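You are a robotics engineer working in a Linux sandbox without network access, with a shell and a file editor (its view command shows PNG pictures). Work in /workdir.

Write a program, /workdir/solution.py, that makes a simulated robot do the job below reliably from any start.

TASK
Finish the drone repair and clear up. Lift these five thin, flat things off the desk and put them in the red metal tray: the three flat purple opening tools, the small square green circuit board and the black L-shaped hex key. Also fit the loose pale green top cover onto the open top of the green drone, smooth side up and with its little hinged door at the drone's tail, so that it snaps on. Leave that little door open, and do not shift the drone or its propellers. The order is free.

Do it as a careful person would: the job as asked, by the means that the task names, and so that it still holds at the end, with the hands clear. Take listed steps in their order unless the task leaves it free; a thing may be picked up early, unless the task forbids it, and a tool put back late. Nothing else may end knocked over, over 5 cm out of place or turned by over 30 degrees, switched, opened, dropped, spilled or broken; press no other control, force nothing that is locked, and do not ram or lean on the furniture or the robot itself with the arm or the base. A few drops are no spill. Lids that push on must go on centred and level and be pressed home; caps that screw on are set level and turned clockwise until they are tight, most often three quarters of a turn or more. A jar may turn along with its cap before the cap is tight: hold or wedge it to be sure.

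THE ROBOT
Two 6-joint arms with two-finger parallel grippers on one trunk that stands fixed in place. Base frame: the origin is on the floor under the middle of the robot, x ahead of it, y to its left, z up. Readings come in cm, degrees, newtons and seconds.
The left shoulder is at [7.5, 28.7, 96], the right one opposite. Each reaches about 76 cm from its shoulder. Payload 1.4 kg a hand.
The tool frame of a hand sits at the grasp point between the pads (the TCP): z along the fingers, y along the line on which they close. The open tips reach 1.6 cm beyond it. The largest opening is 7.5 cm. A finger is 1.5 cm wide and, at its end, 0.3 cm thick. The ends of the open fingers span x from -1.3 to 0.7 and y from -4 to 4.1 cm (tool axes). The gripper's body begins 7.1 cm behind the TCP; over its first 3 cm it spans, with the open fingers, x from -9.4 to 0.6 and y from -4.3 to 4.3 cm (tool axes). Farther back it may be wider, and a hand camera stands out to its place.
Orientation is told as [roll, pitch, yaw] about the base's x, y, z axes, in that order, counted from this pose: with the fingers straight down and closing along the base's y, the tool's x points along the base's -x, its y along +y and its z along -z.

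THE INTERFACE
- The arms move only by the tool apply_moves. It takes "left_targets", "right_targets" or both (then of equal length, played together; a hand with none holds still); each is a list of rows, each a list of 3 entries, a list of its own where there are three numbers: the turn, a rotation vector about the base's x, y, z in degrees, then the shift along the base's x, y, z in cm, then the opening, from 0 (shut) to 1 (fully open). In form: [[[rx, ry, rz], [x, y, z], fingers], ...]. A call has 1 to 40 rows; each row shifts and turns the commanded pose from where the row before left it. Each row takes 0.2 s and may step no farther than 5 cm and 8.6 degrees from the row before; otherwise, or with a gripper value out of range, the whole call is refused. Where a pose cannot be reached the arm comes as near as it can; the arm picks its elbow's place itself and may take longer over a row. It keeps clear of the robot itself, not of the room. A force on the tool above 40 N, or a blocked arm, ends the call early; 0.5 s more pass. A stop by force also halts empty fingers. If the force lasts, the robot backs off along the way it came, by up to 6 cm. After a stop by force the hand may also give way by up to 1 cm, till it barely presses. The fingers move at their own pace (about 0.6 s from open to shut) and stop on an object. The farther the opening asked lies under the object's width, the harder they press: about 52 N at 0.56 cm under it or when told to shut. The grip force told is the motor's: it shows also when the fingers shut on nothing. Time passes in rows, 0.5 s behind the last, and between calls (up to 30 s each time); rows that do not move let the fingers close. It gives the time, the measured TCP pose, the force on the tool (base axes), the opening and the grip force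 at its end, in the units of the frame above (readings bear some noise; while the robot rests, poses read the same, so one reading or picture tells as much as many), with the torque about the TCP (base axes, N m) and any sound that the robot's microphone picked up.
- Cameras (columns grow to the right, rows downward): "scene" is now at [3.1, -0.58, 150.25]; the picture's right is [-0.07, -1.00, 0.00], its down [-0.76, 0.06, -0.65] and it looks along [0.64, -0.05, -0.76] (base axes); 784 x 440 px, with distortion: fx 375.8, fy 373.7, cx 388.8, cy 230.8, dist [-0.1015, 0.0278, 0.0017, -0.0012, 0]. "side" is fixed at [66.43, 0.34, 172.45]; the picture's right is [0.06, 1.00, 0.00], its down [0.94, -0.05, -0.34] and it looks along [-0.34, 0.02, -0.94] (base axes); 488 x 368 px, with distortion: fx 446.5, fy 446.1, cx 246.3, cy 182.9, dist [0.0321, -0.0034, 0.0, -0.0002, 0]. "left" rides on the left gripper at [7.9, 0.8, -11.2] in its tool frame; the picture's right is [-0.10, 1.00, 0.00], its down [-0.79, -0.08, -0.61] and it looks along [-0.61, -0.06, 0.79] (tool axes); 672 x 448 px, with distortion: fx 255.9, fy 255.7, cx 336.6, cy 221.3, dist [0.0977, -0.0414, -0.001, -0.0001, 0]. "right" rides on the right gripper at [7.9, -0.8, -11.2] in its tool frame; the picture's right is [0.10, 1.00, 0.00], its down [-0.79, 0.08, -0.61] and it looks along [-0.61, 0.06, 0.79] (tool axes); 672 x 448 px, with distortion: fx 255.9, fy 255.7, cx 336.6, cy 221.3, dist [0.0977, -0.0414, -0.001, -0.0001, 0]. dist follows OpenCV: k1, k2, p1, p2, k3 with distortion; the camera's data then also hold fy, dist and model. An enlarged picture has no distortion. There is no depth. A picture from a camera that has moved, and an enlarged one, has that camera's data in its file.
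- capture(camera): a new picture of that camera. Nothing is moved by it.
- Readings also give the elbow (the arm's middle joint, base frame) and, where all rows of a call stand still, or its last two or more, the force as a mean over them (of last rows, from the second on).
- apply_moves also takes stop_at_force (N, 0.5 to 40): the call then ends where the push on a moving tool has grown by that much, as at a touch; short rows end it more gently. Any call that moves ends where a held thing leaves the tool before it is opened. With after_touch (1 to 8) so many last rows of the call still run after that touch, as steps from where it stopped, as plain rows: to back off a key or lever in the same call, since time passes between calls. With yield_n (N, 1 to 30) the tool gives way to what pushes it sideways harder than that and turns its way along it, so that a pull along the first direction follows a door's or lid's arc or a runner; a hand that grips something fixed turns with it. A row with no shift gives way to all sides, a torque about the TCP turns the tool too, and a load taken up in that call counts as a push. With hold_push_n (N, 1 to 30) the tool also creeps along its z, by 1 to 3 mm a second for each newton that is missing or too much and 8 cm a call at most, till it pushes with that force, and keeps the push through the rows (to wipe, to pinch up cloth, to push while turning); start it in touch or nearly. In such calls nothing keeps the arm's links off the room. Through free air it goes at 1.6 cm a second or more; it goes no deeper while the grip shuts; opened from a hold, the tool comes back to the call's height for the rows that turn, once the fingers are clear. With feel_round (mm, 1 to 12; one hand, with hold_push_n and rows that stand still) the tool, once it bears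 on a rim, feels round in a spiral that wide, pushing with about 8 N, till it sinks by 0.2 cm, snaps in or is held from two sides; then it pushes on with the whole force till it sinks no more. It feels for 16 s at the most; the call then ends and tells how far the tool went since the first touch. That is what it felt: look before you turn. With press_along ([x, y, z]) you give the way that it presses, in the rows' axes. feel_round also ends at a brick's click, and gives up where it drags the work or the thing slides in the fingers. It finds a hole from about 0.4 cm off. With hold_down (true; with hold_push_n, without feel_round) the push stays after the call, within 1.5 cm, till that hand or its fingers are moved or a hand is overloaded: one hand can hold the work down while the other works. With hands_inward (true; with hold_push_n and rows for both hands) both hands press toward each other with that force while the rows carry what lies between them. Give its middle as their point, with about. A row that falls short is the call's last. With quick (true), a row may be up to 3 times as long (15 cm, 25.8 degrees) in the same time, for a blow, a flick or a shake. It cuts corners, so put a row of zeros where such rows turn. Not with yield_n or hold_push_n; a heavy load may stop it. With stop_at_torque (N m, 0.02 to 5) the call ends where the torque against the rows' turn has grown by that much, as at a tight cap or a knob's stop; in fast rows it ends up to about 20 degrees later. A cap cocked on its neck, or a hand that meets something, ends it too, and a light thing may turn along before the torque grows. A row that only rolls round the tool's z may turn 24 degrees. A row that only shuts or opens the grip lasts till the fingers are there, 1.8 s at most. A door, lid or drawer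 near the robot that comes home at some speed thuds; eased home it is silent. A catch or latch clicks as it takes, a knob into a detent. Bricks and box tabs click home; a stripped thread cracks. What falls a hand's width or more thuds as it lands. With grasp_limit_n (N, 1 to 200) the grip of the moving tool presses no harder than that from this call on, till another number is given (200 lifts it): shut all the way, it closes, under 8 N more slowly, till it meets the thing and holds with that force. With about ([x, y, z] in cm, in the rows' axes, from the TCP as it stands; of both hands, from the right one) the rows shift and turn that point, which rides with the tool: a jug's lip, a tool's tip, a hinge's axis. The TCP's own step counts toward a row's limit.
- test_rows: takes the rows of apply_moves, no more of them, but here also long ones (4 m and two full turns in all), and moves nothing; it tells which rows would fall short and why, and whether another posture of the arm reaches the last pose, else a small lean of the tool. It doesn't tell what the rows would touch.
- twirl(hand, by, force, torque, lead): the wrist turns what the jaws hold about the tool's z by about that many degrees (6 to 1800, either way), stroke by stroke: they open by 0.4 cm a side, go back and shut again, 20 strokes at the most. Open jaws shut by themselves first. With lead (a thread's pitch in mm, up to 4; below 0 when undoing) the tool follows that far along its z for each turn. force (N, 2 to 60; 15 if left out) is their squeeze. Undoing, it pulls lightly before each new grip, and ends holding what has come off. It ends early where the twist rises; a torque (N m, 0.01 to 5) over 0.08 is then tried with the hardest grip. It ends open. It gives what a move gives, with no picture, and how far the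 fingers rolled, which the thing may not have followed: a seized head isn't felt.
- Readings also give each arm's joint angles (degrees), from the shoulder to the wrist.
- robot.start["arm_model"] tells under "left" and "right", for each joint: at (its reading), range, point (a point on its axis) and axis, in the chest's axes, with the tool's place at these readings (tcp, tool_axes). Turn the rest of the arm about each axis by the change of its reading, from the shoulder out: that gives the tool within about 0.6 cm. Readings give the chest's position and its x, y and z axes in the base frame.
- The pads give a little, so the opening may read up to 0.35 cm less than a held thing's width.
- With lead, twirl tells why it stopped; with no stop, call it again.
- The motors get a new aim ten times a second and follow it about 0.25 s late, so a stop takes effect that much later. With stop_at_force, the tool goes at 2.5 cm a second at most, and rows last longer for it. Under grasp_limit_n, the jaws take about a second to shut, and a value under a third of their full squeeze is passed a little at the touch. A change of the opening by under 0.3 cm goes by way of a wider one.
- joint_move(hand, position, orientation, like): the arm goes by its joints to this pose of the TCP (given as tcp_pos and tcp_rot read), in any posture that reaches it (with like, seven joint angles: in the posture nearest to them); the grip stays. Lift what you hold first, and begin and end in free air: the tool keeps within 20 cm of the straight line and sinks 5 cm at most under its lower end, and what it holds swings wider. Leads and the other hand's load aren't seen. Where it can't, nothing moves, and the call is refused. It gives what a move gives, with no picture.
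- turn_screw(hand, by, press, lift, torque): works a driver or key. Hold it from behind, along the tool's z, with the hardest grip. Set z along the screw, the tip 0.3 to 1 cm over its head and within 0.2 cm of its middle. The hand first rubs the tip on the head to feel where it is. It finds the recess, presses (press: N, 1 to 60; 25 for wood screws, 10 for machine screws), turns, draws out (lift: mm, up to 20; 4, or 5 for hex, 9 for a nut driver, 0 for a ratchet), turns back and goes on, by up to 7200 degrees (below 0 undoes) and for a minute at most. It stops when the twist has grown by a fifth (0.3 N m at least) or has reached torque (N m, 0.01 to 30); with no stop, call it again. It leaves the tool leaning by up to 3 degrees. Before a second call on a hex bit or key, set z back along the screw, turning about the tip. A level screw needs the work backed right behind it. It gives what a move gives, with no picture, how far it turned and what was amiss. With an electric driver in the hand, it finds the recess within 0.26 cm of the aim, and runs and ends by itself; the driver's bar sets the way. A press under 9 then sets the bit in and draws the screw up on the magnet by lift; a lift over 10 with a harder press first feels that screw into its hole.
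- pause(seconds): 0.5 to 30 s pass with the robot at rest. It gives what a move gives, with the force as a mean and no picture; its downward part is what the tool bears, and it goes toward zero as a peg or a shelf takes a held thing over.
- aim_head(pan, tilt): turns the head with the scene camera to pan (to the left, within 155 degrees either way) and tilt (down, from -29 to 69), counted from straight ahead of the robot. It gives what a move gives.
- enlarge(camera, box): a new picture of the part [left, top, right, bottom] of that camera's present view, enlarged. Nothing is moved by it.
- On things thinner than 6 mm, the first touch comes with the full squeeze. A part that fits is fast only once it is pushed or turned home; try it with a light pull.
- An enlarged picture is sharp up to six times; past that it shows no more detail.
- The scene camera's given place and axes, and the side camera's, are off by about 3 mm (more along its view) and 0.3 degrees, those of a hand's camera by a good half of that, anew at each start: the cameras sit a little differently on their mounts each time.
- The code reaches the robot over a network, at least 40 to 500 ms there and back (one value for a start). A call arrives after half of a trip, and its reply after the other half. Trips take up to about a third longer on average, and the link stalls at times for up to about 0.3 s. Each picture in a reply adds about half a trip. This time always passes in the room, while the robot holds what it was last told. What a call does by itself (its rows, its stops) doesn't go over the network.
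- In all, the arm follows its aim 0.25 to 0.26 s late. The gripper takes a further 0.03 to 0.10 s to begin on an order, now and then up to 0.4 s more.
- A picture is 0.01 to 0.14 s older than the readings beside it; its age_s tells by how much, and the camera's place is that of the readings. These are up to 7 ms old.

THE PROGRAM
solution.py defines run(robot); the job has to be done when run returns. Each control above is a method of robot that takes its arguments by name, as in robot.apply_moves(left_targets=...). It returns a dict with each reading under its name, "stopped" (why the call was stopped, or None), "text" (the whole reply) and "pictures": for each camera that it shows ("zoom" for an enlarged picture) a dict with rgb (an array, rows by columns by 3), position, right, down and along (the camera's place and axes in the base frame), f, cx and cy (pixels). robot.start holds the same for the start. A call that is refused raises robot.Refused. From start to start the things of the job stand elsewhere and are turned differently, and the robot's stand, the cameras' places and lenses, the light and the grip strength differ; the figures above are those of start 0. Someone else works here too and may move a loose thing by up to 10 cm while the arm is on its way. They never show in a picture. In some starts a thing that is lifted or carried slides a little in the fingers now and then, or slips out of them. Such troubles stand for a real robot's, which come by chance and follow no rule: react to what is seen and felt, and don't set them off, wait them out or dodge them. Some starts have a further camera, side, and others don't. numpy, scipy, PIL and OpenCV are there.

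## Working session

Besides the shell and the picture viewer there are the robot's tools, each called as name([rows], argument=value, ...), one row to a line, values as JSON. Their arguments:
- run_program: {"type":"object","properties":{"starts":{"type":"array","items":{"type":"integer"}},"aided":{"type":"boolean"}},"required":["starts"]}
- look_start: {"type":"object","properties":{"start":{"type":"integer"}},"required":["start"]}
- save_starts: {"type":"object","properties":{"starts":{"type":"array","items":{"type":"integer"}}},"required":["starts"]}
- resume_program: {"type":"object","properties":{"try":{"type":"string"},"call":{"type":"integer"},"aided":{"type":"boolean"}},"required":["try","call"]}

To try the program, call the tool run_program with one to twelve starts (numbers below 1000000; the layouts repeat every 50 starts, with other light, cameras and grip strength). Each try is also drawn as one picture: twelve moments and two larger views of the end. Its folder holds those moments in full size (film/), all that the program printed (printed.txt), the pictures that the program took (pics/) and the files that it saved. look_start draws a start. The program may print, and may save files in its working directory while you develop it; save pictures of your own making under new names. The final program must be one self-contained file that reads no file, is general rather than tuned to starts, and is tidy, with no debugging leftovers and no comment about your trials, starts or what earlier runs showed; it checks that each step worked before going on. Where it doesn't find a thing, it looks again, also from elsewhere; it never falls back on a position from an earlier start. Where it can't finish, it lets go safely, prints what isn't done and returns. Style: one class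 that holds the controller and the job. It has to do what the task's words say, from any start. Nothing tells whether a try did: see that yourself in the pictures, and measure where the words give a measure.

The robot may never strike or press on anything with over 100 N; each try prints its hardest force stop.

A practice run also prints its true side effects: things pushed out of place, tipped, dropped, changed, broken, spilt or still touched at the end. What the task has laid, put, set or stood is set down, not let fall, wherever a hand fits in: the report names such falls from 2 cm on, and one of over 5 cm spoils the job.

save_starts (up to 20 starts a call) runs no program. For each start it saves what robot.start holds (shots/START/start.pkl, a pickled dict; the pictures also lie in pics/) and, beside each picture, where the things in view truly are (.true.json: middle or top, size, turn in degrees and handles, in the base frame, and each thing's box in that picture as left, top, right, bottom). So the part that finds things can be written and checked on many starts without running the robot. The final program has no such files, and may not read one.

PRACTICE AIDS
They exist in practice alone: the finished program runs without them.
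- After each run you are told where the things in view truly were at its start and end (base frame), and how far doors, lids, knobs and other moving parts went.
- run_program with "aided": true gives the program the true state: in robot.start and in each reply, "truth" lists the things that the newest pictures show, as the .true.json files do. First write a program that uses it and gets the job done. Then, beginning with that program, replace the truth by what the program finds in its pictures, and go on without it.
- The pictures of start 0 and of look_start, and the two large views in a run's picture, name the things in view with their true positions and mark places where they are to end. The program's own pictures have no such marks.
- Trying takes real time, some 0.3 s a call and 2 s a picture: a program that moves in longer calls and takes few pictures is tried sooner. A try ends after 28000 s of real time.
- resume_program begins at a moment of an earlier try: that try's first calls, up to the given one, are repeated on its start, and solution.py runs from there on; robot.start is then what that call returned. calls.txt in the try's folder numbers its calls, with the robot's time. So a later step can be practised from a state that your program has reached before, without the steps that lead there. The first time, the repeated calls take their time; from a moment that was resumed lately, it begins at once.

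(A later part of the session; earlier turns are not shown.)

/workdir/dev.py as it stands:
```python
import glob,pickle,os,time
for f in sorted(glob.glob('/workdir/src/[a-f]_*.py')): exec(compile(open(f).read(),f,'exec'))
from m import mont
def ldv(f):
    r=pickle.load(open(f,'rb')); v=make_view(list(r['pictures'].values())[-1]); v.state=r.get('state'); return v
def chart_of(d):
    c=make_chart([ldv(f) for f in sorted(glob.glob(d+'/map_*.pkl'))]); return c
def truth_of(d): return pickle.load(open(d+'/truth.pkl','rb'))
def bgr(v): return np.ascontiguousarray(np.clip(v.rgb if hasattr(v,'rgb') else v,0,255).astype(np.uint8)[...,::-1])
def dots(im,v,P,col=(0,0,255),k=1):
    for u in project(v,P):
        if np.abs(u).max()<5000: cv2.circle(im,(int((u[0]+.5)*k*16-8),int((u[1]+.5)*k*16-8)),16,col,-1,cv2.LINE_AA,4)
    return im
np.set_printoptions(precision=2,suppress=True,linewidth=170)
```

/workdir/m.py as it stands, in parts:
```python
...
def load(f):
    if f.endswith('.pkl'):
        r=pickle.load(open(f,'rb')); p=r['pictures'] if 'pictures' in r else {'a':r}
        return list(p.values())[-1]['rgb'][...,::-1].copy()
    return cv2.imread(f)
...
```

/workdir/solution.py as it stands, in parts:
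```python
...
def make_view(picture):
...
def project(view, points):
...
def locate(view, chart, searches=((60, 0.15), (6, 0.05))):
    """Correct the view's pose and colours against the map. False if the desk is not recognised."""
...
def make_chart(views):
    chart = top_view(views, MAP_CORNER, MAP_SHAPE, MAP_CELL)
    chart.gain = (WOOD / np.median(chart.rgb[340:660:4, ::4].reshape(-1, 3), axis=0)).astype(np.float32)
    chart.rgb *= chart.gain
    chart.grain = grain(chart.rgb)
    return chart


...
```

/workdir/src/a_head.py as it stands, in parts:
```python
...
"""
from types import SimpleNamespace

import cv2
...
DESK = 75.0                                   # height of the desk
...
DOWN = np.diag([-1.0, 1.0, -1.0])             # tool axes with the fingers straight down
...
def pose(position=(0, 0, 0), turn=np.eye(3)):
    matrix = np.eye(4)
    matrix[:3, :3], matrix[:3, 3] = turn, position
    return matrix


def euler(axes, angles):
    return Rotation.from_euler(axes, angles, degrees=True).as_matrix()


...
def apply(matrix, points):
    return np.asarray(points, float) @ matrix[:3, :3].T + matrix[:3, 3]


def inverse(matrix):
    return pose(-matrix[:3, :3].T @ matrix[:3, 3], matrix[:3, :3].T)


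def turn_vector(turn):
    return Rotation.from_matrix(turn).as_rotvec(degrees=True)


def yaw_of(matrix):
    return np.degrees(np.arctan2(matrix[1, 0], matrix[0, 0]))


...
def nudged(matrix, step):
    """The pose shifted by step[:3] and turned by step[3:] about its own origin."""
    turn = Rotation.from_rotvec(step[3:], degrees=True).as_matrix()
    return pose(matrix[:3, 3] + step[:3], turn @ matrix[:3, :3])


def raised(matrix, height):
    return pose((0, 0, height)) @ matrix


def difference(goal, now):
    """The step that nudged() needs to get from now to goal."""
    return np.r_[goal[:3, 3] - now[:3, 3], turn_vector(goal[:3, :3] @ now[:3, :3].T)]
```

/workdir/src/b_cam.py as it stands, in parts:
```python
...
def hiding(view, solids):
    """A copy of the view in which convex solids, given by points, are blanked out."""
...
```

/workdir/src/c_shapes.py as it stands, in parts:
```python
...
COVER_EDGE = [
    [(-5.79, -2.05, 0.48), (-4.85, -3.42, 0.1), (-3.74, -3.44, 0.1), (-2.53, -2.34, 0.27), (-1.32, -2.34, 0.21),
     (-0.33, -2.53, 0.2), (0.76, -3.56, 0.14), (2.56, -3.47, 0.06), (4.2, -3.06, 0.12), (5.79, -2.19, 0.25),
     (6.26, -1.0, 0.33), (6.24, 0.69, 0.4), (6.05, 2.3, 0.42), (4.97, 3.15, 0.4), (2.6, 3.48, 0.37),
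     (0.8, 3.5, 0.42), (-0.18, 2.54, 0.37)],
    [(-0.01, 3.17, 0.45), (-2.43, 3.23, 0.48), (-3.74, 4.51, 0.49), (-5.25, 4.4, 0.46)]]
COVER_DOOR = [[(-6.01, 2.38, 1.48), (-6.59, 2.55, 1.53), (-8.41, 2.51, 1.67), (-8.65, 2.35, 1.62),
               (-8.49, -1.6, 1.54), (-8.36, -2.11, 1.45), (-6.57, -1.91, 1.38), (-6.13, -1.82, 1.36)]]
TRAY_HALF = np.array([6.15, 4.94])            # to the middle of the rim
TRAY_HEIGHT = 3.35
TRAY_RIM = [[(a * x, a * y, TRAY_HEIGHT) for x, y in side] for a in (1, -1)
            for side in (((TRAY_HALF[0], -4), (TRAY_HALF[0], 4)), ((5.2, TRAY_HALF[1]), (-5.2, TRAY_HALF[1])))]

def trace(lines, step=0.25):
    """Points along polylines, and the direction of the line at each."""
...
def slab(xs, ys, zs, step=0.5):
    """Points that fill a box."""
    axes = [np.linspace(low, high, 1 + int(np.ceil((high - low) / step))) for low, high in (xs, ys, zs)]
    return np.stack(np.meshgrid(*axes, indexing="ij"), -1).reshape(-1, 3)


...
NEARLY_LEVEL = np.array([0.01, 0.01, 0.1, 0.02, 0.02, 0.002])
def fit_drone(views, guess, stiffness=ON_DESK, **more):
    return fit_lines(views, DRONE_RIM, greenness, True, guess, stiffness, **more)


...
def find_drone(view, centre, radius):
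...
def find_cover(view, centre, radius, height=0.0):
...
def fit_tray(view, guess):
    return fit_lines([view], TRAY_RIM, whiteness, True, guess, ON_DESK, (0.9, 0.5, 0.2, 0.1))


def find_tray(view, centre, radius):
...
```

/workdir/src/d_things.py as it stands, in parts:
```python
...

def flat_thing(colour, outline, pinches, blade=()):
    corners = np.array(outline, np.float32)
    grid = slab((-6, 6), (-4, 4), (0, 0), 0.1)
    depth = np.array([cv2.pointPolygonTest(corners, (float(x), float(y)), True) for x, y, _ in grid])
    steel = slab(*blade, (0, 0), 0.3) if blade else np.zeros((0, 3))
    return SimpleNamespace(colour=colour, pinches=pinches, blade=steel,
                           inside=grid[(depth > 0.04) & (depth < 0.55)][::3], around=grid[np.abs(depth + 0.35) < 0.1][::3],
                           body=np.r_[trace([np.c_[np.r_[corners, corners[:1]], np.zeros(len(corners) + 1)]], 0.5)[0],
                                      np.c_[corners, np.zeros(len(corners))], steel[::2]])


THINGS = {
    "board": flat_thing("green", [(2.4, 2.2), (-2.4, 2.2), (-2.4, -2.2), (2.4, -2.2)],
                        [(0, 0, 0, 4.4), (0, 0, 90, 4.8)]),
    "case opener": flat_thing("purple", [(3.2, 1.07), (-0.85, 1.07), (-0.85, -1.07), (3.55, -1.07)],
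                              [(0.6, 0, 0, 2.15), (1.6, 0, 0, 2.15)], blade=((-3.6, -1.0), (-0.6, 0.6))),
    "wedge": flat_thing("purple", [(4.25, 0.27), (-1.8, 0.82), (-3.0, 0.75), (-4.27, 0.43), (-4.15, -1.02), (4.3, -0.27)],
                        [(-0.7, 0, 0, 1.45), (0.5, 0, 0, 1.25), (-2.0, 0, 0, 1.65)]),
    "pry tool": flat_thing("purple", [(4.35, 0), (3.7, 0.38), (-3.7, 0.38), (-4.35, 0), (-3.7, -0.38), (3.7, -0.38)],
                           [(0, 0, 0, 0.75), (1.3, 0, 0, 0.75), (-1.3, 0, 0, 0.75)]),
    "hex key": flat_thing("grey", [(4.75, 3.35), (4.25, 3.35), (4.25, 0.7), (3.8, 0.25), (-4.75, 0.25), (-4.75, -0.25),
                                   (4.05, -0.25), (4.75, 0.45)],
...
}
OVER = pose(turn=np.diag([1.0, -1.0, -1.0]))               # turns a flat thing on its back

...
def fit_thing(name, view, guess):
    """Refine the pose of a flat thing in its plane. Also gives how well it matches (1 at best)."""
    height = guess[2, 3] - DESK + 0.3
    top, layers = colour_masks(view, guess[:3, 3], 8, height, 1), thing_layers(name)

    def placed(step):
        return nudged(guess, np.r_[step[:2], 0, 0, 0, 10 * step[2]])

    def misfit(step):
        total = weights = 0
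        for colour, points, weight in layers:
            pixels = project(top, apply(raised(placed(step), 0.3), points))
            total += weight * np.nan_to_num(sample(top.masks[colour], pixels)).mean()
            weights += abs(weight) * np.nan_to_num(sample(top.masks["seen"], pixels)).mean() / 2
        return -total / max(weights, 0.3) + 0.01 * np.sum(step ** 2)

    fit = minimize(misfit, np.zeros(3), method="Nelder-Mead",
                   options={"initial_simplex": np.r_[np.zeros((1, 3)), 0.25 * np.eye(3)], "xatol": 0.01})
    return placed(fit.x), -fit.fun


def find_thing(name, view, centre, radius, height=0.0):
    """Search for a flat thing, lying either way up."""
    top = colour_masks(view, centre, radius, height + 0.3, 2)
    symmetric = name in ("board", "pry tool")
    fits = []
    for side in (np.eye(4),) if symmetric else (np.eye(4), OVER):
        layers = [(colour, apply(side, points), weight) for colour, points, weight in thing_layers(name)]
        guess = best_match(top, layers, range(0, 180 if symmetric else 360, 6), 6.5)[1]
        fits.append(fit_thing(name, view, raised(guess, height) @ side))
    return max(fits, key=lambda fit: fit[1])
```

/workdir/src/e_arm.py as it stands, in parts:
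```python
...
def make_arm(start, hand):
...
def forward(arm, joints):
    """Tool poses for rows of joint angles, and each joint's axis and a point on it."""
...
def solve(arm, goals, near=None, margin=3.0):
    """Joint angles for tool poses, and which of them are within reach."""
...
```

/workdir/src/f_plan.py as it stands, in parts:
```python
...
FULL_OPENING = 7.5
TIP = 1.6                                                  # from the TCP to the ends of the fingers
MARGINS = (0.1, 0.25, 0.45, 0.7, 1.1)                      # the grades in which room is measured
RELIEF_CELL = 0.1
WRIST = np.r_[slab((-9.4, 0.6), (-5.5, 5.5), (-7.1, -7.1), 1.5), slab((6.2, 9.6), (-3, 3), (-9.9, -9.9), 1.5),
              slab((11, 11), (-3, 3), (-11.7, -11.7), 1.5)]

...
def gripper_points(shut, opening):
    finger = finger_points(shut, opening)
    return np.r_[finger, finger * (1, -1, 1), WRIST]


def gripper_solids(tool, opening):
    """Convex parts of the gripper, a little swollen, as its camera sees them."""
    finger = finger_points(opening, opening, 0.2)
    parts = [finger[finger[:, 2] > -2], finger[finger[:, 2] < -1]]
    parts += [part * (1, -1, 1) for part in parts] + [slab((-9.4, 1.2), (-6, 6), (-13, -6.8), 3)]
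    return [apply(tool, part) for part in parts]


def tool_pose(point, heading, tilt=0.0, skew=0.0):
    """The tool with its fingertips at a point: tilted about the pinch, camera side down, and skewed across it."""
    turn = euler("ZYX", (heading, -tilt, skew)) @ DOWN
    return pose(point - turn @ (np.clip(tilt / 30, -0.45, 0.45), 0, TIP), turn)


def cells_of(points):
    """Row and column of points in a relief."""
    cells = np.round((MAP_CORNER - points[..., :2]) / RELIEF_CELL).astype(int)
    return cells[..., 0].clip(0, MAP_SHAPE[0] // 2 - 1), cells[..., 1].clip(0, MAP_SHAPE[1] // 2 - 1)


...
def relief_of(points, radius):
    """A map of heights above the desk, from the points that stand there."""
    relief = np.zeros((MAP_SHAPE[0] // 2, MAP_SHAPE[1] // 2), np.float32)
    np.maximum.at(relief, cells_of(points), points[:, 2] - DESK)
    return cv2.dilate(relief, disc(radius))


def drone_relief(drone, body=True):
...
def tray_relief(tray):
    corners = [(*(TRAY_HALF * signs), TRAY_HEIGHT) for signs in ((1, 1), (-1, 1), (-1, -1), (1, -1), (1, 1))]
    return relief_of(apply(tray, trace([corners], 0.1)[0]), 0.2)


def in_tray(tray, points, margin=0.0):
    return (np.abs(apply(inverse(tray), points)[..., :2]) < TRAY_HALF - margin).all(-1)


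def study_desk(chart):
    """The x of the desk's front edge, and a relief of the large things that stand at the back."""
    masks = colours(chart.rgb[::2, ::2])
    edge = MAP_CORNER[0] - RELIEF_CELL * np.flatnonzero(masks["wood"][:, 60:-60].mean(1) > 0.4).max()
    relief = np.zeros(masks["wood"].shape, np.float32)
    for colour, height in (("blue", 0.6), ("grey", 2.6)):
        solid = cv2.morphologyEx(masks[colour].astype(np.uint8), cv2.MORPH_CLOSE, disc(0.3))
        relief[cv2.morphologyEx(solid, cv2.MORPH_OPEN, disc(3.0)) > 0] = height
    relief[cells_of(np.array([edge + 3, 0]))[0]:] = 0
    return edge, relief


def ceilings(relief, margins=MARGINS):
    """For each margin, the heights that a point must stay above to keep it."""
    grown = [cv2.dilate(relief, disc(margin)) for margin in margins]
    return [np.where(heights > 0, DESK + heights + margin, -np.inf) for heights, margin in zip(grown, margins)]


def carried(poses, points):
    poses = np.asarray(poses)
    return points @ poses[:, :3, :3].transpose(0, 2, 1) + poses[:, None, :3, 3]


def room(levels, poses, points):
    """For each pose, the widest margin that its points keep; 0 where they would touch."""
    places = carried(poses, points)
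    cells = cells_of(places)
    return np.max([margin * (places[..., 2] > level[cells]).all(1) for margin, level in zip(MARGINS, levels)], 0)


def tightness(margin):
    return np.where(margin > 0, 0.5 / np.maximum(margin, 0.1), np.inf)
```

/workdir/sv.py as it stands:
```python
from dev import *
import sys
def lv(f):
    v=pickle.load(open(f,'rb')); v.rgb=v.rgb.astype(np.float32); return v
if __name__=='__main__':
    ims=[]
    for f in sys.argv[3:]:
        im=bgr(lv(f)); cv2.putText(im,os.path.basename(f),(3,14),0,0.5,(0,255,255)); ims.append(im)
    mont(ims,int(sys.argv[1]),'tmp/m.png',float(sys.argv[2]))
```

```bash
cd /workdir && python3 - <<'E'
def sub(f,a,b):
    s=open(f).read(); assert s.count(a)==1,(f,a,s.count(a)); open(f,'w').write(s.replace(a,b))
# things: interior points, thickness, cover as a loose thing, dispatchers
sub('src/d_things.py','''def flat_thing(colour, outline, pinches, blade=()):''','''def flat_thing(colour, height, outline, pinches, blade=()):''')
sub('src/d_things.py','''    return SimpleNamespace(colour=colour, pinches=pinches, blade=steel,
''','''    return SimpleNamespace(colour=colour, height=height, pinches=pinches, blade=steel,
''')
sub('src/d_things.py','''np.c_[corners, np.zeros(len(corners))], steel[::2]])''','''np.c_[corners, np.zeros(len(corners))], grid[depth > 0.6][::53], steel[::2]])''')
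sub('src/d_things.py','flat_thing("green", [','flat_thing("green", 0.3, [')
sub('src/d_things.py','flat_thing("purple", [(3.2','flat_thing("purple", 0.4, [(3.2')
sub('src/d_things.py','flat_thing("purple", [(4.25','flat_thing("purple", 0.4, [(4.25')
sub('src/d_things.py','flat_thing("purple", [(4.35','flat_thing("purple", 0.4, [(4.35')
sub('src/d_things.py','flat_thing("grey", [','flat_thing("grey", 0.5, [')
sub('src/d_things.py','''OVER = pose(''','''FLAT_THINGS = list(THINGS)
THINGS["cover"] = SimpleNamespace(height=1.3, pinches=[(-1.4, 0.4, 0, 5.4)],
                                  body=np.r_[trace(COVER_EDGE + COVER_DOOR, 0.5)[0], slab((-6, 5), (-1.5, 1.5), (1, 1), 0.8)])
OVER = pose(''')
sub('src/d_things.py','''    """Refine the pose of a flat thing in its plane. Also gives how well it matches (1 at best)."""
''','''    """Refine the pose of a thing. Also gives how well it matches (1 at best)."""
    if name == "cover":
        return fit_cover([view], guess, NEARLY_LEVEL)
''')
sub('src/d_things.py','''    """Search for a flat thing, lying either way up."""
''','''    """Search for a thing; a flat one may lie either way up."""
    if name == "cover":
        return find_cover(view, centre, radius, height)
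''')
s=open('src/e_arm.py').read()
s+='''

def calibrated(arm, sightings):
    """The arm with its joints' zeros set to fit pairs of read angles and true tool poses."""
    joints = np.array([angles for angles, _ in sightings])
    truth = np.array([tool for _, tool in sightings])

    def misses(offsets):
        tools = forward(arm, joints + offsets)[0]
        turns = turn_vector(truth[:, :3, :3] @ tools[:, :3, :3].transpose(0, 2, 1))
        return np.r_[(truth - tools)[:, :3, 3].ravel(), 0.3 * turns.ravel(), 0.2 * offsets]

    return SimpleNamespace(**{**vars(arm), "at": arm.at - least_squares(misses, np.zeros(6)).x})


def route(arm, start, goal, pace):
    """Joint angles that take the tool along a straight line, easing in, at about so many cm a row."""
    end = solve(arm, goal, margin=0.5)[0][0]
    first = forward(arm, start)[0][0]
    step = difference(goal, first)
    count = int(np.ceil(max(np.linalg.norm(step[:3]) / pace, np.abs(end - start).max() / 6))) + 1
    shares = np.sin(np.linspace(0, np.pi / 2, count + 1)[1:, None])
    joints = start + shares * (end - start)
    tools = forward(arm, joints)[0]
    tools[:, :3, 3] = first[:3, 3] + shares * step[:3]
    return solve(arm, tools, joints, 0.5)[0]
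'''
open('src/e_arm.py','w').write(s)
sub('src/f_plan.py','''masks["wood"][:, 60:-60].mean(1) > 0.4).max()''','''masks["wood"][:, 60:-60].mean(1) > 0.4).max() + DESK_FACE''')
sub('src/f_plan.py','''RELIEF_CELL = 0.1
''','''RELIEF_CELL = 0.1
DESK_FACE = 1.0                                            # how much of the desk's front face the map shows
''')
s=open('src/f_plan.py').read()
s+='''

# ---------------------------------------------------------------- planning

HOVER = 4.8                                                # height for looking and for carrying
TILTS = (-15, 0, 10, 20, 30)


def heading_of(place, direction):
    along = place[:3, :3] @ euler("z", direction)[:, 0]
    return np.degrees(np.arctan2(along[1], along[0]))


def within_reach(arm, tools):
    """Which poses the arm reaches, and can also rise from."""
    joints, good = solve(arm, tools)
    good[good] = solve(arm, raised(tools[good], HOVER), joints[good])[1] if good.any() else []
    return good


def pinch_options(name, place, arm, levels, edge):
    """Ways to pinch a thing where it lies, the best first."""
    options = []
    for rank, (x, y, direction, width) in enumerate(THINGS[name].pinches):
        point = np.r_[apply(place, (x, y, 0))[:2], max(place[2, 3], DESK)]
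        skews = (0,) if width > 2.5 else np.array([0, 1, -1]) * min(9, 7 / width)
        ways = list(product(heading_of(place, direction) + np.array([0, 180]), TILTS, skews))
        tools = np.array([tool_pose(point, *way) for way in ways])
        reached = within_reach(arm, tools)
        for slack in (1.8, 1.1):
            opening = width + slack
            tips = carried(tools, np.array([(0, side * opening / 2, TIP) for side in (-1, 1)]))
            costs = (0.2 * rank + 0.9 / slack + tightness(room(levels, tools, gripper_points(width, opening)))
                     + 6 * np.clip(edge + 0.5 - tips[..., 0].min(1), 0, 1)
                     + [(tilt / 25) ** 2 + 0.8 * bool(skew) for _, tilt, skew in ways])
            options += [SimpleNamespace(cost=cost, tool=tool, width=width, opening=opening, shift=None)
                        for cost, tool, good in zip(costs, tools, reached) if good and cost < 8]
    return sorted(options, key=lambda option: option.cost)


def slide_option(name, place, arm, relief, edge):
    """The best way to draw a thing into the open with the fingertips pressed on it, or None."""
    thing, levels = THINGS[name], ceilings(relief)
    gaps = RELIEF_CELL * cv2.distanceTransform(np.uint8(relief == 0), cv2.DIST_L2, 5)
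    body = apply(place, thing.body)
    x, y, direction, width = thing.pinches[0]
    point = apply(place, (x, y, 0)) + (0, 0, thing.height)
    shifts = [euler("z", angle) @ (length, 0, 0) for angle in range(0, 360, 20) for length in (2.5, 4, 6, 9)]

    def trouble(shift):
        crowding = [np.mean(np.exp(-gaps[cells_of(body + share * shift)] / 0.6)) for share in (0, 0.2, 0.4, 0.7, 1)]
        end = body + shift
        return (30 * max(crowding) + 10 * np.mean(crowding) + max(0, 3.5 - gaps[cells_of(end)].min())
                + 0.5 * max(0, np.linalg.norm((point + shift - arm.points[0])[:2]) - 50)
                + 2 * max(0, edge + 1.5 - end[:, 0].min()) + 0.1 * np.linalg.norm(shift))

    turns = (0, 90, 180, 270) if width > 2.5 else (90, 270)
    ways = list(product(heading_of(place, direction) + np.array(turns), TILTS))
    tools = np.array([tool_pose(point, *way) for way in ways])
    opening = 1.5 if name == "cover" else 2.2
    for shift in sorted(shifts, key=trouble)[:10]:
        stations = [pose(share * shift) @ tools for share in (0, 0.5, 1)]
        costs = tightness(np.min([room(levels, poses, gripper_points(opening, opening)) for poses in stations], 0))
        costs += [(tilt / 25) ** 2 for _, tilt in ways]
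        costs[~(within_reach(arm, tools) & within_reach(arm, stations[-1]))] = np.inf
        if costs.min() < 8:
            return SimpleNamespace(tool=tools[costs.argmin()], opening=opening, shift=shift)
    return None


def berths_in(tray, arm, headings=range(0, 360, 15), step=1.0):
    """The poses with the fingertips on the tray's floor that the arm reaches."""
    points = apply(tray, slab((-3.5, 3.5), (-2.5, 2.5), (TRAY_FLOOR, TRAY_FLOOR), step))
    upright = np.array([tool_pose(np.zeros(3), heading, tilt) for heading in headings for tilt in TILTS])
    tools = np.concatenate([pose(point) @ upright for point in points])
    return tools[within_reach(arm, tools)]


def best_berth(name, hold, berths, costs, tray, levels, pile):
    """The cost and the tool pose at which to let go of a thing that is held in a given way."""
    points = np.r_[apply(hold, THINGS[name].body), [(0, 0, TIP)]]
    places = carried(berths, points)
    below = pile[cells_of(places)]
    lifts = (DESK + TRAY_FLOOR + below - places[..., 2]).max(1)
    lean = np.degrees(np.arccos(np.abs((berths @ hold)[:, 2, 2]).clip(0, 1)))
    tools = berths.copy()
    tools[:, 2, 3] += lifts
    costs = costs + tightness(room(levels, tools, points)) + (lean / 15) ** 2 + 3 * below.mean(1) + below.max(1)
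    costs[(lean > 24) | ~in_tray(tray, places).all(1)] = np.inf
    return (costs.min(), tools[costs.argmin()]) if len(costs) else (np.inf, None)
'''
open('src/f_plan.py','w').write(s)
sub('src/a_head.py','from types import SimpleNamespace\n','from itertools import product\nfrom types import SimpleNamespace\n')
sub('src/c_shapes.py','TRAY_HEIGHT = 3.35\n','TRAY_HEIGHT = 3.35\nTRAY_FLOOR = 0.2\n')
E
cat > src/g_job.py <<'E'


# ---------------------------------------------------------------- the job

PLAY = np.array([0.23, 0.8, 0.45, 0.27, 0.26, 0.33])       # how far friction lets each joint trail
PARK = {"left": pose((20, 47, 100), DOWN), "right": pose((20, -47, 100), DOWN)}
SEAT = pose((0.92, -0.08, 3.33), euler("xyz", (-1.2, -2.4, -0.2)))     # of the cover on the drone
RELEASE = 0.9                                              # how much the fingers open to let go
TRIES = 5


class DroneRepair:
    """Drives the two arms and does the job. A step that fails raises RuntimeError and is tried anew."""

    def __init__(self, robot):
        self.robot = robot
        self.state = robot.start
        self.models = {hand: make_arm(robot.start, hand) for hand in PARK}     # as the readings have them
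        self.arms = dict(self.models)                          # as the cameras have them
        self.sightings = {hand: [] for hand in PARK}
        self.error = {hand: np.zeros(6) for hand in PARK}      # what the arms above leave unexplained
        self.lag = {hand: np.zeros(6) for hand in PARK}        # commanded less read joint angles
        self.opening = {hand: FULL_OPENING for hand in PARK}
        self.held = {hand: None for hand in PARK}              # name, and pose in the tool frame
        self.chart = self.edge = self.clutter = self.drone = self.tray = self.berths = None
        self.loose = {}                                        # poses of the things still to move
        self.stowed = {}                                       # poses in the tray's frame
        self.snapped = False

    # ------------------------------------------------------------ moving

    def reading(self, hand):
        return pose(self.state[hand + "_tcp_pos"], euler("xyz", self.state[hand + "_tcp_rot"]) @ DOWN)

    def joints(self, hand):
        model = self.models[hand]
        return solve(model, self.reading(hand), np.array(self.state[hand + "_joint angles"])[model.used], -5)[0][0]

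    def tool(self, hand):
        return nudged(forward(self.arms[hand], self.joints(hand))[0][0], self.error[hand])

    def width(self, hand):
        return self.state[hand + "_grip_width"]

    def send(self, hand, poses, **options):
        """Shift the commanded pose by the steps between some poses."""
        rows = []
        for before, after in zip(poses, poses[1:]):
            step = difference(after, before)
            count = max(1, int(np.ceil(max(np.linalg.norm(step[:3]) / 4.9, np.linalg.norm(step[3:]) / 8.4))))
            rows += [[(step[3:] / count).tolist(), (step[:3] / count).tolist(), self.opening[hand] / FULL_OPENING]] * count
        for first in range(0, len(rows), 40):
            self.state = self.robot.apply_moves(**{hand + "_targets": rows[first:first + 40]}, **options)
            for sound in re.findall("snap|pop", str(self.state.get("heard"))):
                self.snapped = sound == "snap"
            if self.state["stopped"]:
                self.lag[hand] = np.zeros(6)
                raise RuntimeError(f"the {hand} arm stopped: {self.state['stopped']}")

    def follow(self, hand, path, touch=False):
        """Run through rows of joint angles, leading each joint by as much as it trails."""
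        start, lag = self.joints(hand), self.lag[hand]
        commands, reached = [start + lag], start
        for joints in path:
            moving = np.abs(joints - reached) > 0.06
            lag = np.where(moving, np.sign(joints - reached) * PLAY, lag)
            reached = np.where(moving, joints, reached)
            commands.append(reached + lag)
        self.send(hand, forward(self.models[hand], np.array(commands))[0])
        end = self.joints(hand)
        trailing = commands[-1] - end
        free = np.where(np.abs(end - start) > 3 * PLAY, lag, trailing.clip(-1.3 * PLAY, 1.3 * PLAY))
        self.lag[hand] = trailing if touch else free

    def route_to(self, hand, goal, pace):
        return route(self.arms[hand], self.joints(hand), nudged(goal, -self.error[hand]), pace)

    def line(self, hand, goal, pace=2.5, touch=False):
        self.follow(hand, self.route_to(hand, goal, pace), touch)

    def settle(self, hand, goal, tolerance=0.1):
        for _ in range(3):
            self.line(hand, goal, 1.0)
            if np.linalg.norm(difference(goal, self.tool(hand)) * [1, 1, 1, 0.1, 0.1, 0.1]) < tolerance:
                break

    def lower(self, hand, goal, height):
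        """Line up over a pose, then sink to a height above it."""
        above = raised(goal, max(self.tool(hand)[2, 3] - goal[2, 3], height))
        if np.linalg.norm(difference(above, self.tool(hand))) > 0.3:
            self.line(hand, above)
        self.settle(hand, raised(goal, height), 0.15)

    def rise(self, hand, height):
        self.line(hand, raised(self.tool(hand), height), 1.5)

    def travel(self, hand, goal):
        """Move to a pose, or as far above it as it takes to pass over all that is on the way."""
        name, hold = self.held[hand] or (None, None)
        points = gripper_points(self.width(hand), max(self.width(hand), self.opening[hand]))
        if name:
            points = np.r_[points, apply(hold, THINGS[name].body)]
        ceiling = np.maximum(ceilings(self.relief(name), [1.1])[0], DESK + 1.5)
        tools = forward(self.arms[hand], self.route_to(hand, goal, 1.0))[0]
        places = carried([nudged(tool, self.error[hand]) for tool in tools], points)
        level = (tools[:, 2, 3] + self.error[hand][2] + (ceiling[cells_of(places)] - places[..., 2]).max(1)).max()
        if level > self.tool(hand)[2, 3] + 0.2:
            self.rise(hand, level - self.tool(hand)[2, 3])
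        self.line(hand, raised(goal, max(0, level - goal[2, 3])), 2.5 if name else 3.5)

    def park(self, hand):
        if np.linalg.norm(difference(PARK[hand], self.tool(hand))[:3]) > 5:
            if self.tool(hand)[2, 3] < DESK + 12:
                self.rise(hand, DESK + 14 - self.tool(hand)[2, 3])
            self.opening[hand] = FULL_OPENING
            self.line(hand, PARK[hand], 4)

    def grip(self, hand, opening, **options):
        self.opening[hand] = float(np.clip(opening, 0, FULL_OPENING))
        self.send(hand, [np.eye(4)] * 2, **options)

    # ------------------------------------------------------------ looking

    def enlarge(self, camera, view, points):
        pixels = project(view, points).clip(0, view.rgb.shape[1::-1])
        box = [int(value) for value in (*pixels.min(0), *pixels.max(0))]
        return make_view(self.robot.enlarge(camera=camera, box=box)["pictures"]["zoom"])

    def survey(self):
        """Map the desk with the head camera."""
        for hand in PARK:
            self.park(hand)
        self.state = self.robot.aim_head(pan=0, tilt=58)
        whole = make_view(self.robot.capture(camera="scene")["pictures"]["scene"])
        tiles = [self.enlarge("scene", whole, [(x, middle + side, DESK) for x in span for side in (-15, 15)])
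                 for span in ((25, 48), (46, 72)) for middle in (-41, -14, 14, 41)]
        self.chart = make_chart(tiles)
        self.edge, self.clutter = study_desk(self.chart)

    def look(self, hand):
        """Take a picture with a hand, and learn from it where the hand truly is."""
        view = make_view(self.robot.capture(camera=hand)["pictures"][hand])
        mount = inverse(self.reading(hand)) @ view.pose
        view.pose = self.tool(hand) @ mount
        if not locate(view, self.chart):
            raise RuntimeError(f"the {hand} camera does not recognise the desk")
        tool, joints = view.pose @ inverse(mount), self.joints(hand)
        self.sightings[hand].append((joints, tool))
        self.arms[hand] = calibrated(self.models[hand], self.sightings[hand])
        self.error[hand] = difference(tool, forward(self.arms[hand], joints)[0][0])
        return hiding(view, gripper_solids(tool, self.width(hand)))

    def without_others(self, view, name):
        """The view with the other loose things blanked out, so that none is taken for this one."""
        return hiding(view, [apply(raised(place, height), THINGS[other].body * 1.05)
                             for other, place in self.loose.items() if other not in (name, "cover")
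                             for height in (0, 0.4)])

    def spot(self, hand, name):
        """Find a loose thing afresh with the hand that hovers over it. Gives how far off it was."""
        view, expected = self.without_others(self.look(hand), name), self.loose[name]
        place, score = fit_thing(name, view, expected)
        if score < 0.7:
            place, score = max((place, score), find_thing(name, view, expected[:3, 3], 17), key=lambda fit: fit[1])
        self.note('spot', name, score, place)
        if score < 0.55:
            raise RuntimeError(f"the {name} is no longer where it was")
        self.loose[name] = place
        return np.linalg.norm(apply(place, THINGS[name].body) - apply(expected, THINGS[name].body), axis=1).max()

    def check_hold(self, hand):
        """Look at what the hand holds, and note how it lies in the fingers."""
        name, hold = self.held[hand]
        view = self.look(hand)
        place, score = fit_thing(name, view, self.tool(hand) @ hold)
        self.note('hold', name, score, inverse(self.tool(hand) @ hold) @ place)
        if score > 0.4:
            self.held[hand] = name, inverse(self.tool(hand)) @ place
        return view

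    def note(self, *a):
        pass

    def take_stock(self):
        self.survey()
        self.drone, score = find_drone(self.chart, (47, 15), 28)
        self.note('drone', score, self.drone)
        self.tray, score = find_tray(self.chart, (47, 0), 28)
        self.note('tray', score, self.tray)
        self.berths = berths_in(self.tray, self.arms["right"])
        self.loose = {}
        desk = hiding(self.chart, [apply(self.tray, slab((-6, 6), (-4.8, 4.8), (0, TRAY_HEIGHT), 20))])
        for name in THINGS:
            if name in self.stowed or name == "cover" and self.snapped:
                continue
            centre = (47, 25) if name == "cover" else (47, -20)
            place, score = find_thing(name, self.without_others(desk, name), centre, 32)
            self.note('stock', name, score, place)
            if score > 0.55:
                self.loose[name] = place

    def relief(self, without=None, body=True):
        """The heights of all that stands on the desk."""
        things = [relief_of(apply(raised(place, THINGS[name].height), THINGS[name].body * (1, 1, 0.4)), 0.3)
                  for name, place in self.loose.items() if name != without]
        return np.max([self.clutter, drone_relief(self.drone, body), tray_relief(self.tray), *things], 0)

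    def pile(self):
        """The heights of what lies in the tray."""
        pile = np.zeros_like(self.clutter)
        for name, place in self.stowed.items():
            body = apply(self.tray @ place, THINGS[name].body)
            body[:, 2] = DESK + pile[cells_of(body)].max() + THINGS[name].height
            pile = np.maximum(pile, relief_of(body, 0.4))
        return pile

    # ------------------------------------------------------------ picking up

    def plan_for_tray(self, name, options):
        """The pinch that also lets the thing be laid in the tray most easily."""
        levels, pile, best = ceilings(self.relief(name)), self.pile(), None
        costs = {}
        for option in options[:40]:
            if best and option.cost + 0.9 > best.total:
                break
            if option.width not in costs:
                costs[option.width] = tightness(room(levels, self.berths, gripper_points(option.width, option.width + RELEASE)))
            usable = np.isfinite(costs[option.width])
            cost, option.end = best_berth(name, inverse(option.tool) @ self.loose[name], self.berths[usable],
                                          costs[option.width][usable], self.tray, levels, pile)
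            option.total = option.cost + cost
            if option.total < (best.total if best else np.inf):
                best = option
        return best

    def plan_for_drone(self, options):
        """The pinch that also lets the cover be set on the drone most easily."""
        place, best = self.loose["cover"], None
        if not options or not room(ceilings(self.relief("cover")), [place], THINGS["cover"].body)[0] > 0.4:
            return None
        levels = ceilings(self.relief("cover", body=False))
        ends = np.array([self.drone @ SEAT @ inverse(place) @ option.tool for option in options])
        costs = tightness(room(levels, ends, gripper_points(5.4, 5.4 + RELEASE))) + [option.cost for option in options]
        costs[~within_reach(self.arms["left"], ends)] = np.inf
        if np.isfinite(costs.min()):
            best = options[costs.argmin()]
            best.end, best.total = ends[costs.argmin()], costs.min()
        return best

    def plan(self, hand, name):
        place, arm, relief = self.loose[name], self.arms[hand], self.relief(name)
        options = pinch_options(name, place, arm, ceilings(relief), self.edge)
        plan = self.plan_for_drone(options) if name == "cover" else self.plan_for_tray(name, options)
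        plan = plan or slide_option(name, place, arm, relief, self.edge)
        if not plan:
            raise RuntimeError(f"there is no way to get at the {name}")
        plan.hold = inverse(plan.tool) @ place
        self.note('plan', name, plan)
        return plan

    def fetch(self, hand, name):
        """Pick a thing up, first drawing it into the open if need be. Gives the plan that was used."""
        for _ in range(8):
            plan = self.plan(hand, name)
            self.opening[hand] = FULL_OPENING
            self.travel(hand, raised(plan.tool, HOVER))
            if self.spot(hand, name) > 0.8:
                continue
            self.grip(hand, plan.opening)
            self.lower(hand, self.aim(name, plan), 2.0)
            if self.spot(hand, name) > 0.8:
                self.rise(hand, HOVER - 2.0)
                continue
            goal = self.aim(name, plan)
            self.settle(hand, raised(goal, 1.0))
            self.line(hand, raised(goal, -0.7), 0.5, touch=True)
            if plan.shift is None:
                self.pinch(hand, name, plan)
                return plan
            self.send(hand, [pose(share * plan.shift) for share in np.linspace(0, 1, 16)])
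            self.loose[name] = pose(plan.shift) @ self.loose[name]
            self.rise(hand, HOVER)
            self.grip(hand, FULL_OPENING)
            self.spot(hand, name)
        raise RuntimeError(f"the {name} could not be brought within the fingers")

    def aim(self, name, plan):
        """The plan's tool pose, moved in the desk's plane to where the thing is now seen."""
        moved = self.loose[name] @ inverse(plan.tool @ plan.hold)
        goal = apply(moved, plan.tool[:3, 3] - (0, 0, TIP))
        return pose((*goal[:2], plan.tool[2, 3]), euler("z", yaw_of(moved)) @ plan.tool[:3, :3])

    def pinch(self, hand, name, plan):
        self.grip(hand, 0, grasp_limit_n=25)
        self.note('shut', name, self.width(hand), self.tool(hand))
        if not max(0.12, plan.width - 0.7) < self.width(hand) < plan.width + 0.6:
            self.grip(hand, plan.opening)
            raise RuntimeError(f"the fingers missed the {name}")
        self.held[hand] = name, inverse(self.tool(hand)) @ self.loose.pop(name)
        self.check_hold(hand)
        self.rise(hand, HOVER)
        self.check_hold(hand)

    def release(self, hand):
        self.held[hand] = None
        self.grip(hand, self.width(hand) + RELEASE)

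    # ------------------------------------------------------------ the tray

    def stow(self, name, hand="right"):
        plan = self.fetch(hand, name)
        self.travel(hand, raised(plan.end, HOVER - 0.4))
        for height in (2.0, 0.2):
            view = self.check_hold(hand)
            tray, score = fit_tray(view, self.tray)
            self.note('tray', score, inverse(self.tray) @ tray)
            if score < 0.4:
                raise RuntimeError("the tray is no longer where it was")
            self.tray = tray
            if height > 1:
                heading = heading_of(plan.end, 90) - 90
                berths = berths_in(tray, self.arms[hand], heading + np.array([-8, 0, 8]), 0.6)
                levels = ceilings(self.relief())
                costs = tightness(room(levels, berths, gripper_points(plan.width, plan.width + RELEASE)))
                cost, goal = best_berth(name, self.held[hand][1], berths, costs, tray, levels, self.pile())
                self.note('berth', cost, goal)
                if not np.isfinite(cost):
                    raise RuntimeError(f"the {name} does not fit into the tray as it is held")
            self.lower(hand, goal, height)
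        place = self.tool(hand) @ self.held[hand][1]
        self.release(hand)
        self.rise(hand, HOVER)
        self.grip(hand, FULL_OPENING)
        seen, score = find_thing(name, self.look(hand), place[:3, 3], 8, TRAY_FLOOR + 0.2)
        self.note('stowed', name, score, inverse(place) @ seen)
        if score < 0.4 or not in_tray(self.tray, seen[:3, 3]):
            raise RuntimeError(f"the {name} is not seen in the tray")
        self.stowed[name] = inverse(self.tray) @ seen

    # ------------------------------------------------------------ the cover

    def fit_cover(self, hand="left"):
        plan = self.plan(hand, "cover")
        self.travel(hand, tool_pose(self.drone[:3, 3] + (0, 0, 9), 0, 10))
        self.drone, score = fit_drone([self.look(hand)], self.drone, NEARLY_LEVEL)
        self.note('drone', score, self.drone)
        self.fetch(hand, "cover")
        seat = self.drone @ SEAT
        self.travel(hand, raised(seat @ inverse(self.held[hand][1]), 3))
        for height in (1.2, 0.3, 0.0, -0.2):
            if height > 0.1:
                self.check_hold(hand)
            self.lower(hand, seat @ inverse(self.held[hand][1]), height)
            self.note('down', height, self.snapped, inverse(seat) @ self.tool(hand) @ self.held[hand][1])
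            if self.snapped:
                break
        self.release(hand)
        self.rise(hand, HOVER)
        place, score = fit_cover([self.look(hand)], seat, NEARLY_LEVEL * 0.3)
        self.note('seated', score, self.snapped, inverse(seat) @ place)
        if not self.snapped:
            top = self.tool(hand)
            goal = tool_pose(apply(place, (-0.6, 0, 1.2)), heading_of(top, 90) - 90, 10)
            self.grip(hand, 1.5)
            self.lower(hand, goal, 0.5)
            for depth in (0.3, 0.8, 1.4, 2.0):
                self.line(hand, raised(goal, -depth), 0.4, touch=True)
                self.note('press', depth, self.snapped)
                if self.snapped:
                    break
            self.rise(hand, HOVER)

    # ------------------------------------------------------------ the whole job

    def run(self):
        tries = dict.fromkeys(THINGS, 0)
        for _ in range(4):
            self.take_stock()
            if not self.loose:
                break
            try:
                for name in list(self.loose):
                    tries[name] += 1
                    if name == "cover":
                        self.park("right")
                        self.fit_cover()
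                    else:
                        self.stow(name)
            except RuntimeError as setback:
                print("Setback:", setback)
                for hand in PARK:
                    if self.held[hand]:
                        self.release(hand)


def run(robot):
    DroneRepair(robot).run()
E
sed -i 's/^from itertools import product/import re\nfrom itertools import product/' src/a_head.py
cat > xdbg.py <<'E'


import pickle, time
np.set_printoptions(precision=2,suppress=True,linewidth=170)
def pp(T): return ' '.join('%.2f'%x for x in T[:3,3])+' | '+' '.join('%.1f'%x for x in Rotation.from_matrix(T[:3,:3]).as_euler('xyz',degrees=True))
def tp(T):
    a=Rotation.from_matrix(T[:3,:3]@DOWN).as_euler('ZYX',degrees=True); return ' '.join('%.2f'%x for x in apply(T,(0,0,TIP)))+' h%.0f t%.0f s%.0f'%(a[0],-a[1],a[2])
def fmt(x):
    if isinstance(x,np.ndarray) and x.shape==(4,4): return '['+pp(x)+']'
    if isinstance(x,SimpleNamespace):
        if x.shift is not None: return 'SLIDE '+tp(x.tool)+' by '+str(x.shift)
        return '%s op%.1f cost %.1f/%.1f -> %s'%(tp(x.tool),x.opening,x.cost,x.total,tp(x.end))
    if isinstance(x,(float,np.floating)): return '%.2f'%x
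    return str(x)
class X(DroneRepair):
    n=0
    def save(s,name,v):
        w=SimpleNamespace(**{k:x for k,x in vars(v).items() if k!='grain'}); w.rgb=v.rgb.clip(0,255).astype(np.uint8); pickle.dump(w,open(name+'.v','wb'))
    def note(s,*a):
        with open('log.txt','a') as f: print('%4.0f L%02d'%(s.state['t'],s.n),*[fmt(x) for x in a],file=f)
    def survey(s):
        super().survey(); s.save('chart%02d'%s.n,s.chart)
    def look(s,h):
        before=s.tool(h); s.n+=1
        v=super().look(h); v.tool=s.tool(h); v.joints=s.joints(h); v.before=before; v.held=s.held[h]; v.loose=dict(s.loose); v.width=s.width(h); v.hand=h
        s.save('l%02d'%s.n,v); return v
    def send(s,h,*a,**k):
        try: super().send(h,*a,**k)
        finally:
            if s.state.get('heard') or s.state['stopped']: s.note('EVENT',s.state.get('heard'),s.state['stopped'],tp(s.tool(h)))
def run(robot):
    t=time.process_time(); s=X(robot); s.run(); print('stowed',len(s.stowed),'snapped',s.snapped,'t',s.state['t'],'cpu %.0f'%(time.process_time()-t))
E
sh mk.sh xdbg.py && cat > t11.py <<'E'
import sys,time
exec(open('/workdir/solution.py').read())
from sv import lv
for i in map(int,sys.argv[1:]):
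    st=pickle.load(open(f'/workdir/shots/{i}/start.pkl','rb'))
    s=X(SimpleNamespace(start=st)); s.note=lambda *a: print('  ',*[fmt(x) for x in a]) if a[0]=='plan' else None
    def survey():
        s.chart=lv(f'/workdir/tmp/chart{i}.v'); s.chart.hidden=cv2.dilate(np.uint8(~s.chart.seen), np.ones((5, 5))); s.edge,s.clutter=study_desk(s.chart)
    s.survey=survey
    t=time.time(); s.take_stock(); print(i,'stock %.1f s'%(time.time()-t),len(s.berths),'edge %.1f'%s.edge); t=time.time()
    for name in list(s.loose):
        try:
            p=s.plan('left' if name=='cover' else 'right',name)
            if p.shift is not None:
                s.loose[name]=pose(p.shift)@s.loose[name]; p=s.plan('left' if name=='cover' else 'right',name)
            if p.shift is None and name!='cover': s.stowed[name]=inverse(s.tray)@p.end@p.hold
        except RuntimeError as e: print('  ',e)
        s.loose.pop(name)
    print('   plan %.1f s'%(time.time()-t))
E
python3 t11.py 0 1 4 6
```

```text
0 stock 17.0 s 3246 edge 35.2
   plan board 37.60 -28.23 75.06 h16 t10 s0 op6.2 cost 1.1/2.0 -> 43.35 -1.87 75.26 h75 t10 s0
   plan case opener 57.12 -8.65 75.22 h80 t30 s0 op4.0 cost 2.4/4.1 -> 42.94 -0.86 75.72 h15 t30 s0
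   plan wedge 43.89 -10.46 75.06 h-4 t10 s0 op2.4 cost 2.3/4.7 -> 42.79 -1.19 75.96 h-45 t10 s0
   plan pry tool 58.39 -19.45 75.00 h-103 t-0 s0 op2.5 cost 1.0/3.9 -> 42.04 -2.89 75.90 h135 t-0 s0
   plan hex key 35.86 -19.36 75.00 h94 t-0 s0 op1.6 cost 5.1/8.7 -> 43.79 -0.25 76.30 h-60 t-0 s0
   plan cover 47.85 31.77 75.23 h-88 t30 s0 op7.2 cost 2.4/4.4 -> 48.47 17.53 78.51 h-7 t33 s-1
   plan 12.2 s
1 stock 16.8 s 3137 edge 29.8
   plan board 43.47 -26.40 75.00 h52 t-0 s0 op6.2 cost 1.0/2.5 -> 40.87 1.38 75.20 h0 t-0 s0
   plan case opener 49.87 -18.68 75.00 h8 t-0 s0 op4.0 cost 1.0/2.7 -> 41.87 1.37 75.50 h0 t-0 s0
   plan wedge 37.89 -5.99 75.00 h-5 t-0 s6 op2.4 cost 2.5/5.0 -> 40.88 3.38 75.84 h0 t-0 s0
   plan pry tool 50.73 -6.55 75.06 h7 t10 s-0 op2.5 cost 1.1/3.9 -> 41.18 0.29 75.96 h-15 t10 s-0
   plan hex key 31.24 -15.65 75.06 h-82 t10 s-0 op1.6 cost 1.4/5.2 -> 42.18 1.29 76.36 h-15 t10 s-0
   plan cover SLIDE 42.54 36.44 76.30 h-88 t-0 s0 by [-0.69  3.94  0.  ]
   plan cover 41.85 40.38 75.00 h92 t-0 s0 op7.2 cost 1.0/1.7 -> 44.33 13.55 78.25 h-13 t-3 s1
   plan 11.8 s
4 stock 15.7 s 1202 edge 39.8
   plan board 62.59 -26.91 75.15 h18 t20 s0 op6.6 cost 1.8/3.6 -> 53.09 -4.00 75.35 h45 t20 s-0
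   plan case opener 57.07 -26.23 75.00 h-105 t-0 s0 op4.0 cost 1.0/3.3 -> 51.70 -3.41 75.50 h-75 t-0 s0
   plan wedge 52.22 -17.36 75.06 h-1 t10 s-0 op3.0 cost 1.3/3.8 -> 54.89 -3.70 76.23 h75 t20 s0
   plan pry tool 60.17 -15.58 75.00 h102 t-0 s-9 op2.5 cost 1.8/5.4 -> 51.60 -2.41 75.96 h-75 t-0 s0
   there is no way to get at the hex key
   plan cover SLIDE 52.57 31.35 76.30 h-88 t-0 s0 by [3.06 2.57 0.  ]
   plan cover 55.65 33.53 75.22 h-88 t30 s0 op7.2 cost 2.4/4.4 -> 46.46 14.15 78.50 h11 t32 s-1
   plan 7.6 s
6 stock 15.5 s 387 edge 39.5
   plan board 51.28 -11.73 75.15 h-67 t20 s0 op6.2 cost 1.6/2.9 -> 54.19 4.64 75.84 h75 t30 s0
   plan case opener SLIDE 61.74 -6.63 75.62 h-3 t30 s0 by [-8.46 -3.08  0.  ]
   plan case opener 52.91 -9.36 75.06 h87 t10 s0 op4.0 cost 1.1/3.7 -> 52.50 3.36 76.04 h45 t20 s-0
   plan wedge 44.51 -11.54 75.06 h84 t10 s0 op3.5 cost 1.5/4.5 -> 51.51 4.06 76.17 h15 t20 s0
   plan pry tool 57.10 -18.90 75.15 h-2 t20 s-0 op2.5 cost 1.6/4.7 -> 53.26 6.25 76.18 h15 t30 s0
   plan hex key 42.37 -20.99 75.15 h72 t20 s0 op2.3 cost 1.6/5.7 -> 53.68 2.07 77.18 h-15 t30 s-0
   plan cover SLIDE 52.25 36.67 76.30 h-88 t-0 s0 by [1.04 5.91 0.  ]
   plan cover 53.30 42.58 75.00 h92 t-0 s0 op7.2 cost 1.0/2.1 -> 52.60 18.90 78.26 h58 t-2 s1
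   plan 6.4 s
```

```bash
cd /workdir && cat > t12.py <<'E'
import sys,time
exec(open('/workdir/solution.py').read())
from sv import lv,bgr,dots
i=4
st=pickle.load(open(f'/workdir/shots/{i}/start.pkl','rb'))
s=X(SimpleNamespace(start=st)); s.note=lambda *a: None
def survey():
    s.chart=lv(f'/workdir/tmp/chart{i}.v'); s.chart.hidden=cv2.dilate(np.uint8(~s.chart.seen), np.ones((5, 5))); s.edge,s.clutter=study_desk(s.chart)
s.survey=survey; s.take_stock()
n='hex key'; print(pp(s.loose[n])); r=s.relief(n)
o=pinch_options(n,s.loose[n],s.arms['right'],ceilings(r),s.edge); print(len(o),[round(x.cost,1) for x in o[:5]])
print(r[cells_of(apply(s.loose[n],THINGS[n].body))].max(), s.clutter[cells_of(apply(s.loose[n],THINGS[n].body))].max())
print(slide_option(n,s.loose[n],s.arms['right'],r,s.edge))
im=bgr(s.chart); dots(im,s.chart,np.array([(s.edge,y,75) for y in np.arange(-30,0,1.)])); im[cv2.resize(r,None,fx=2,fy=2,interpolation=0)>0,0]=255
cv2.imwrite('tmp/m.png',cv2.resize(im[450:800,1100:1900],None,fx=1.5,fy=1.5))
E
python3 t12.py
```

```text
47.67 -1.58 75.00 | -180.0 0.0 96.0
0 []
3.3503509 0.0
None
```

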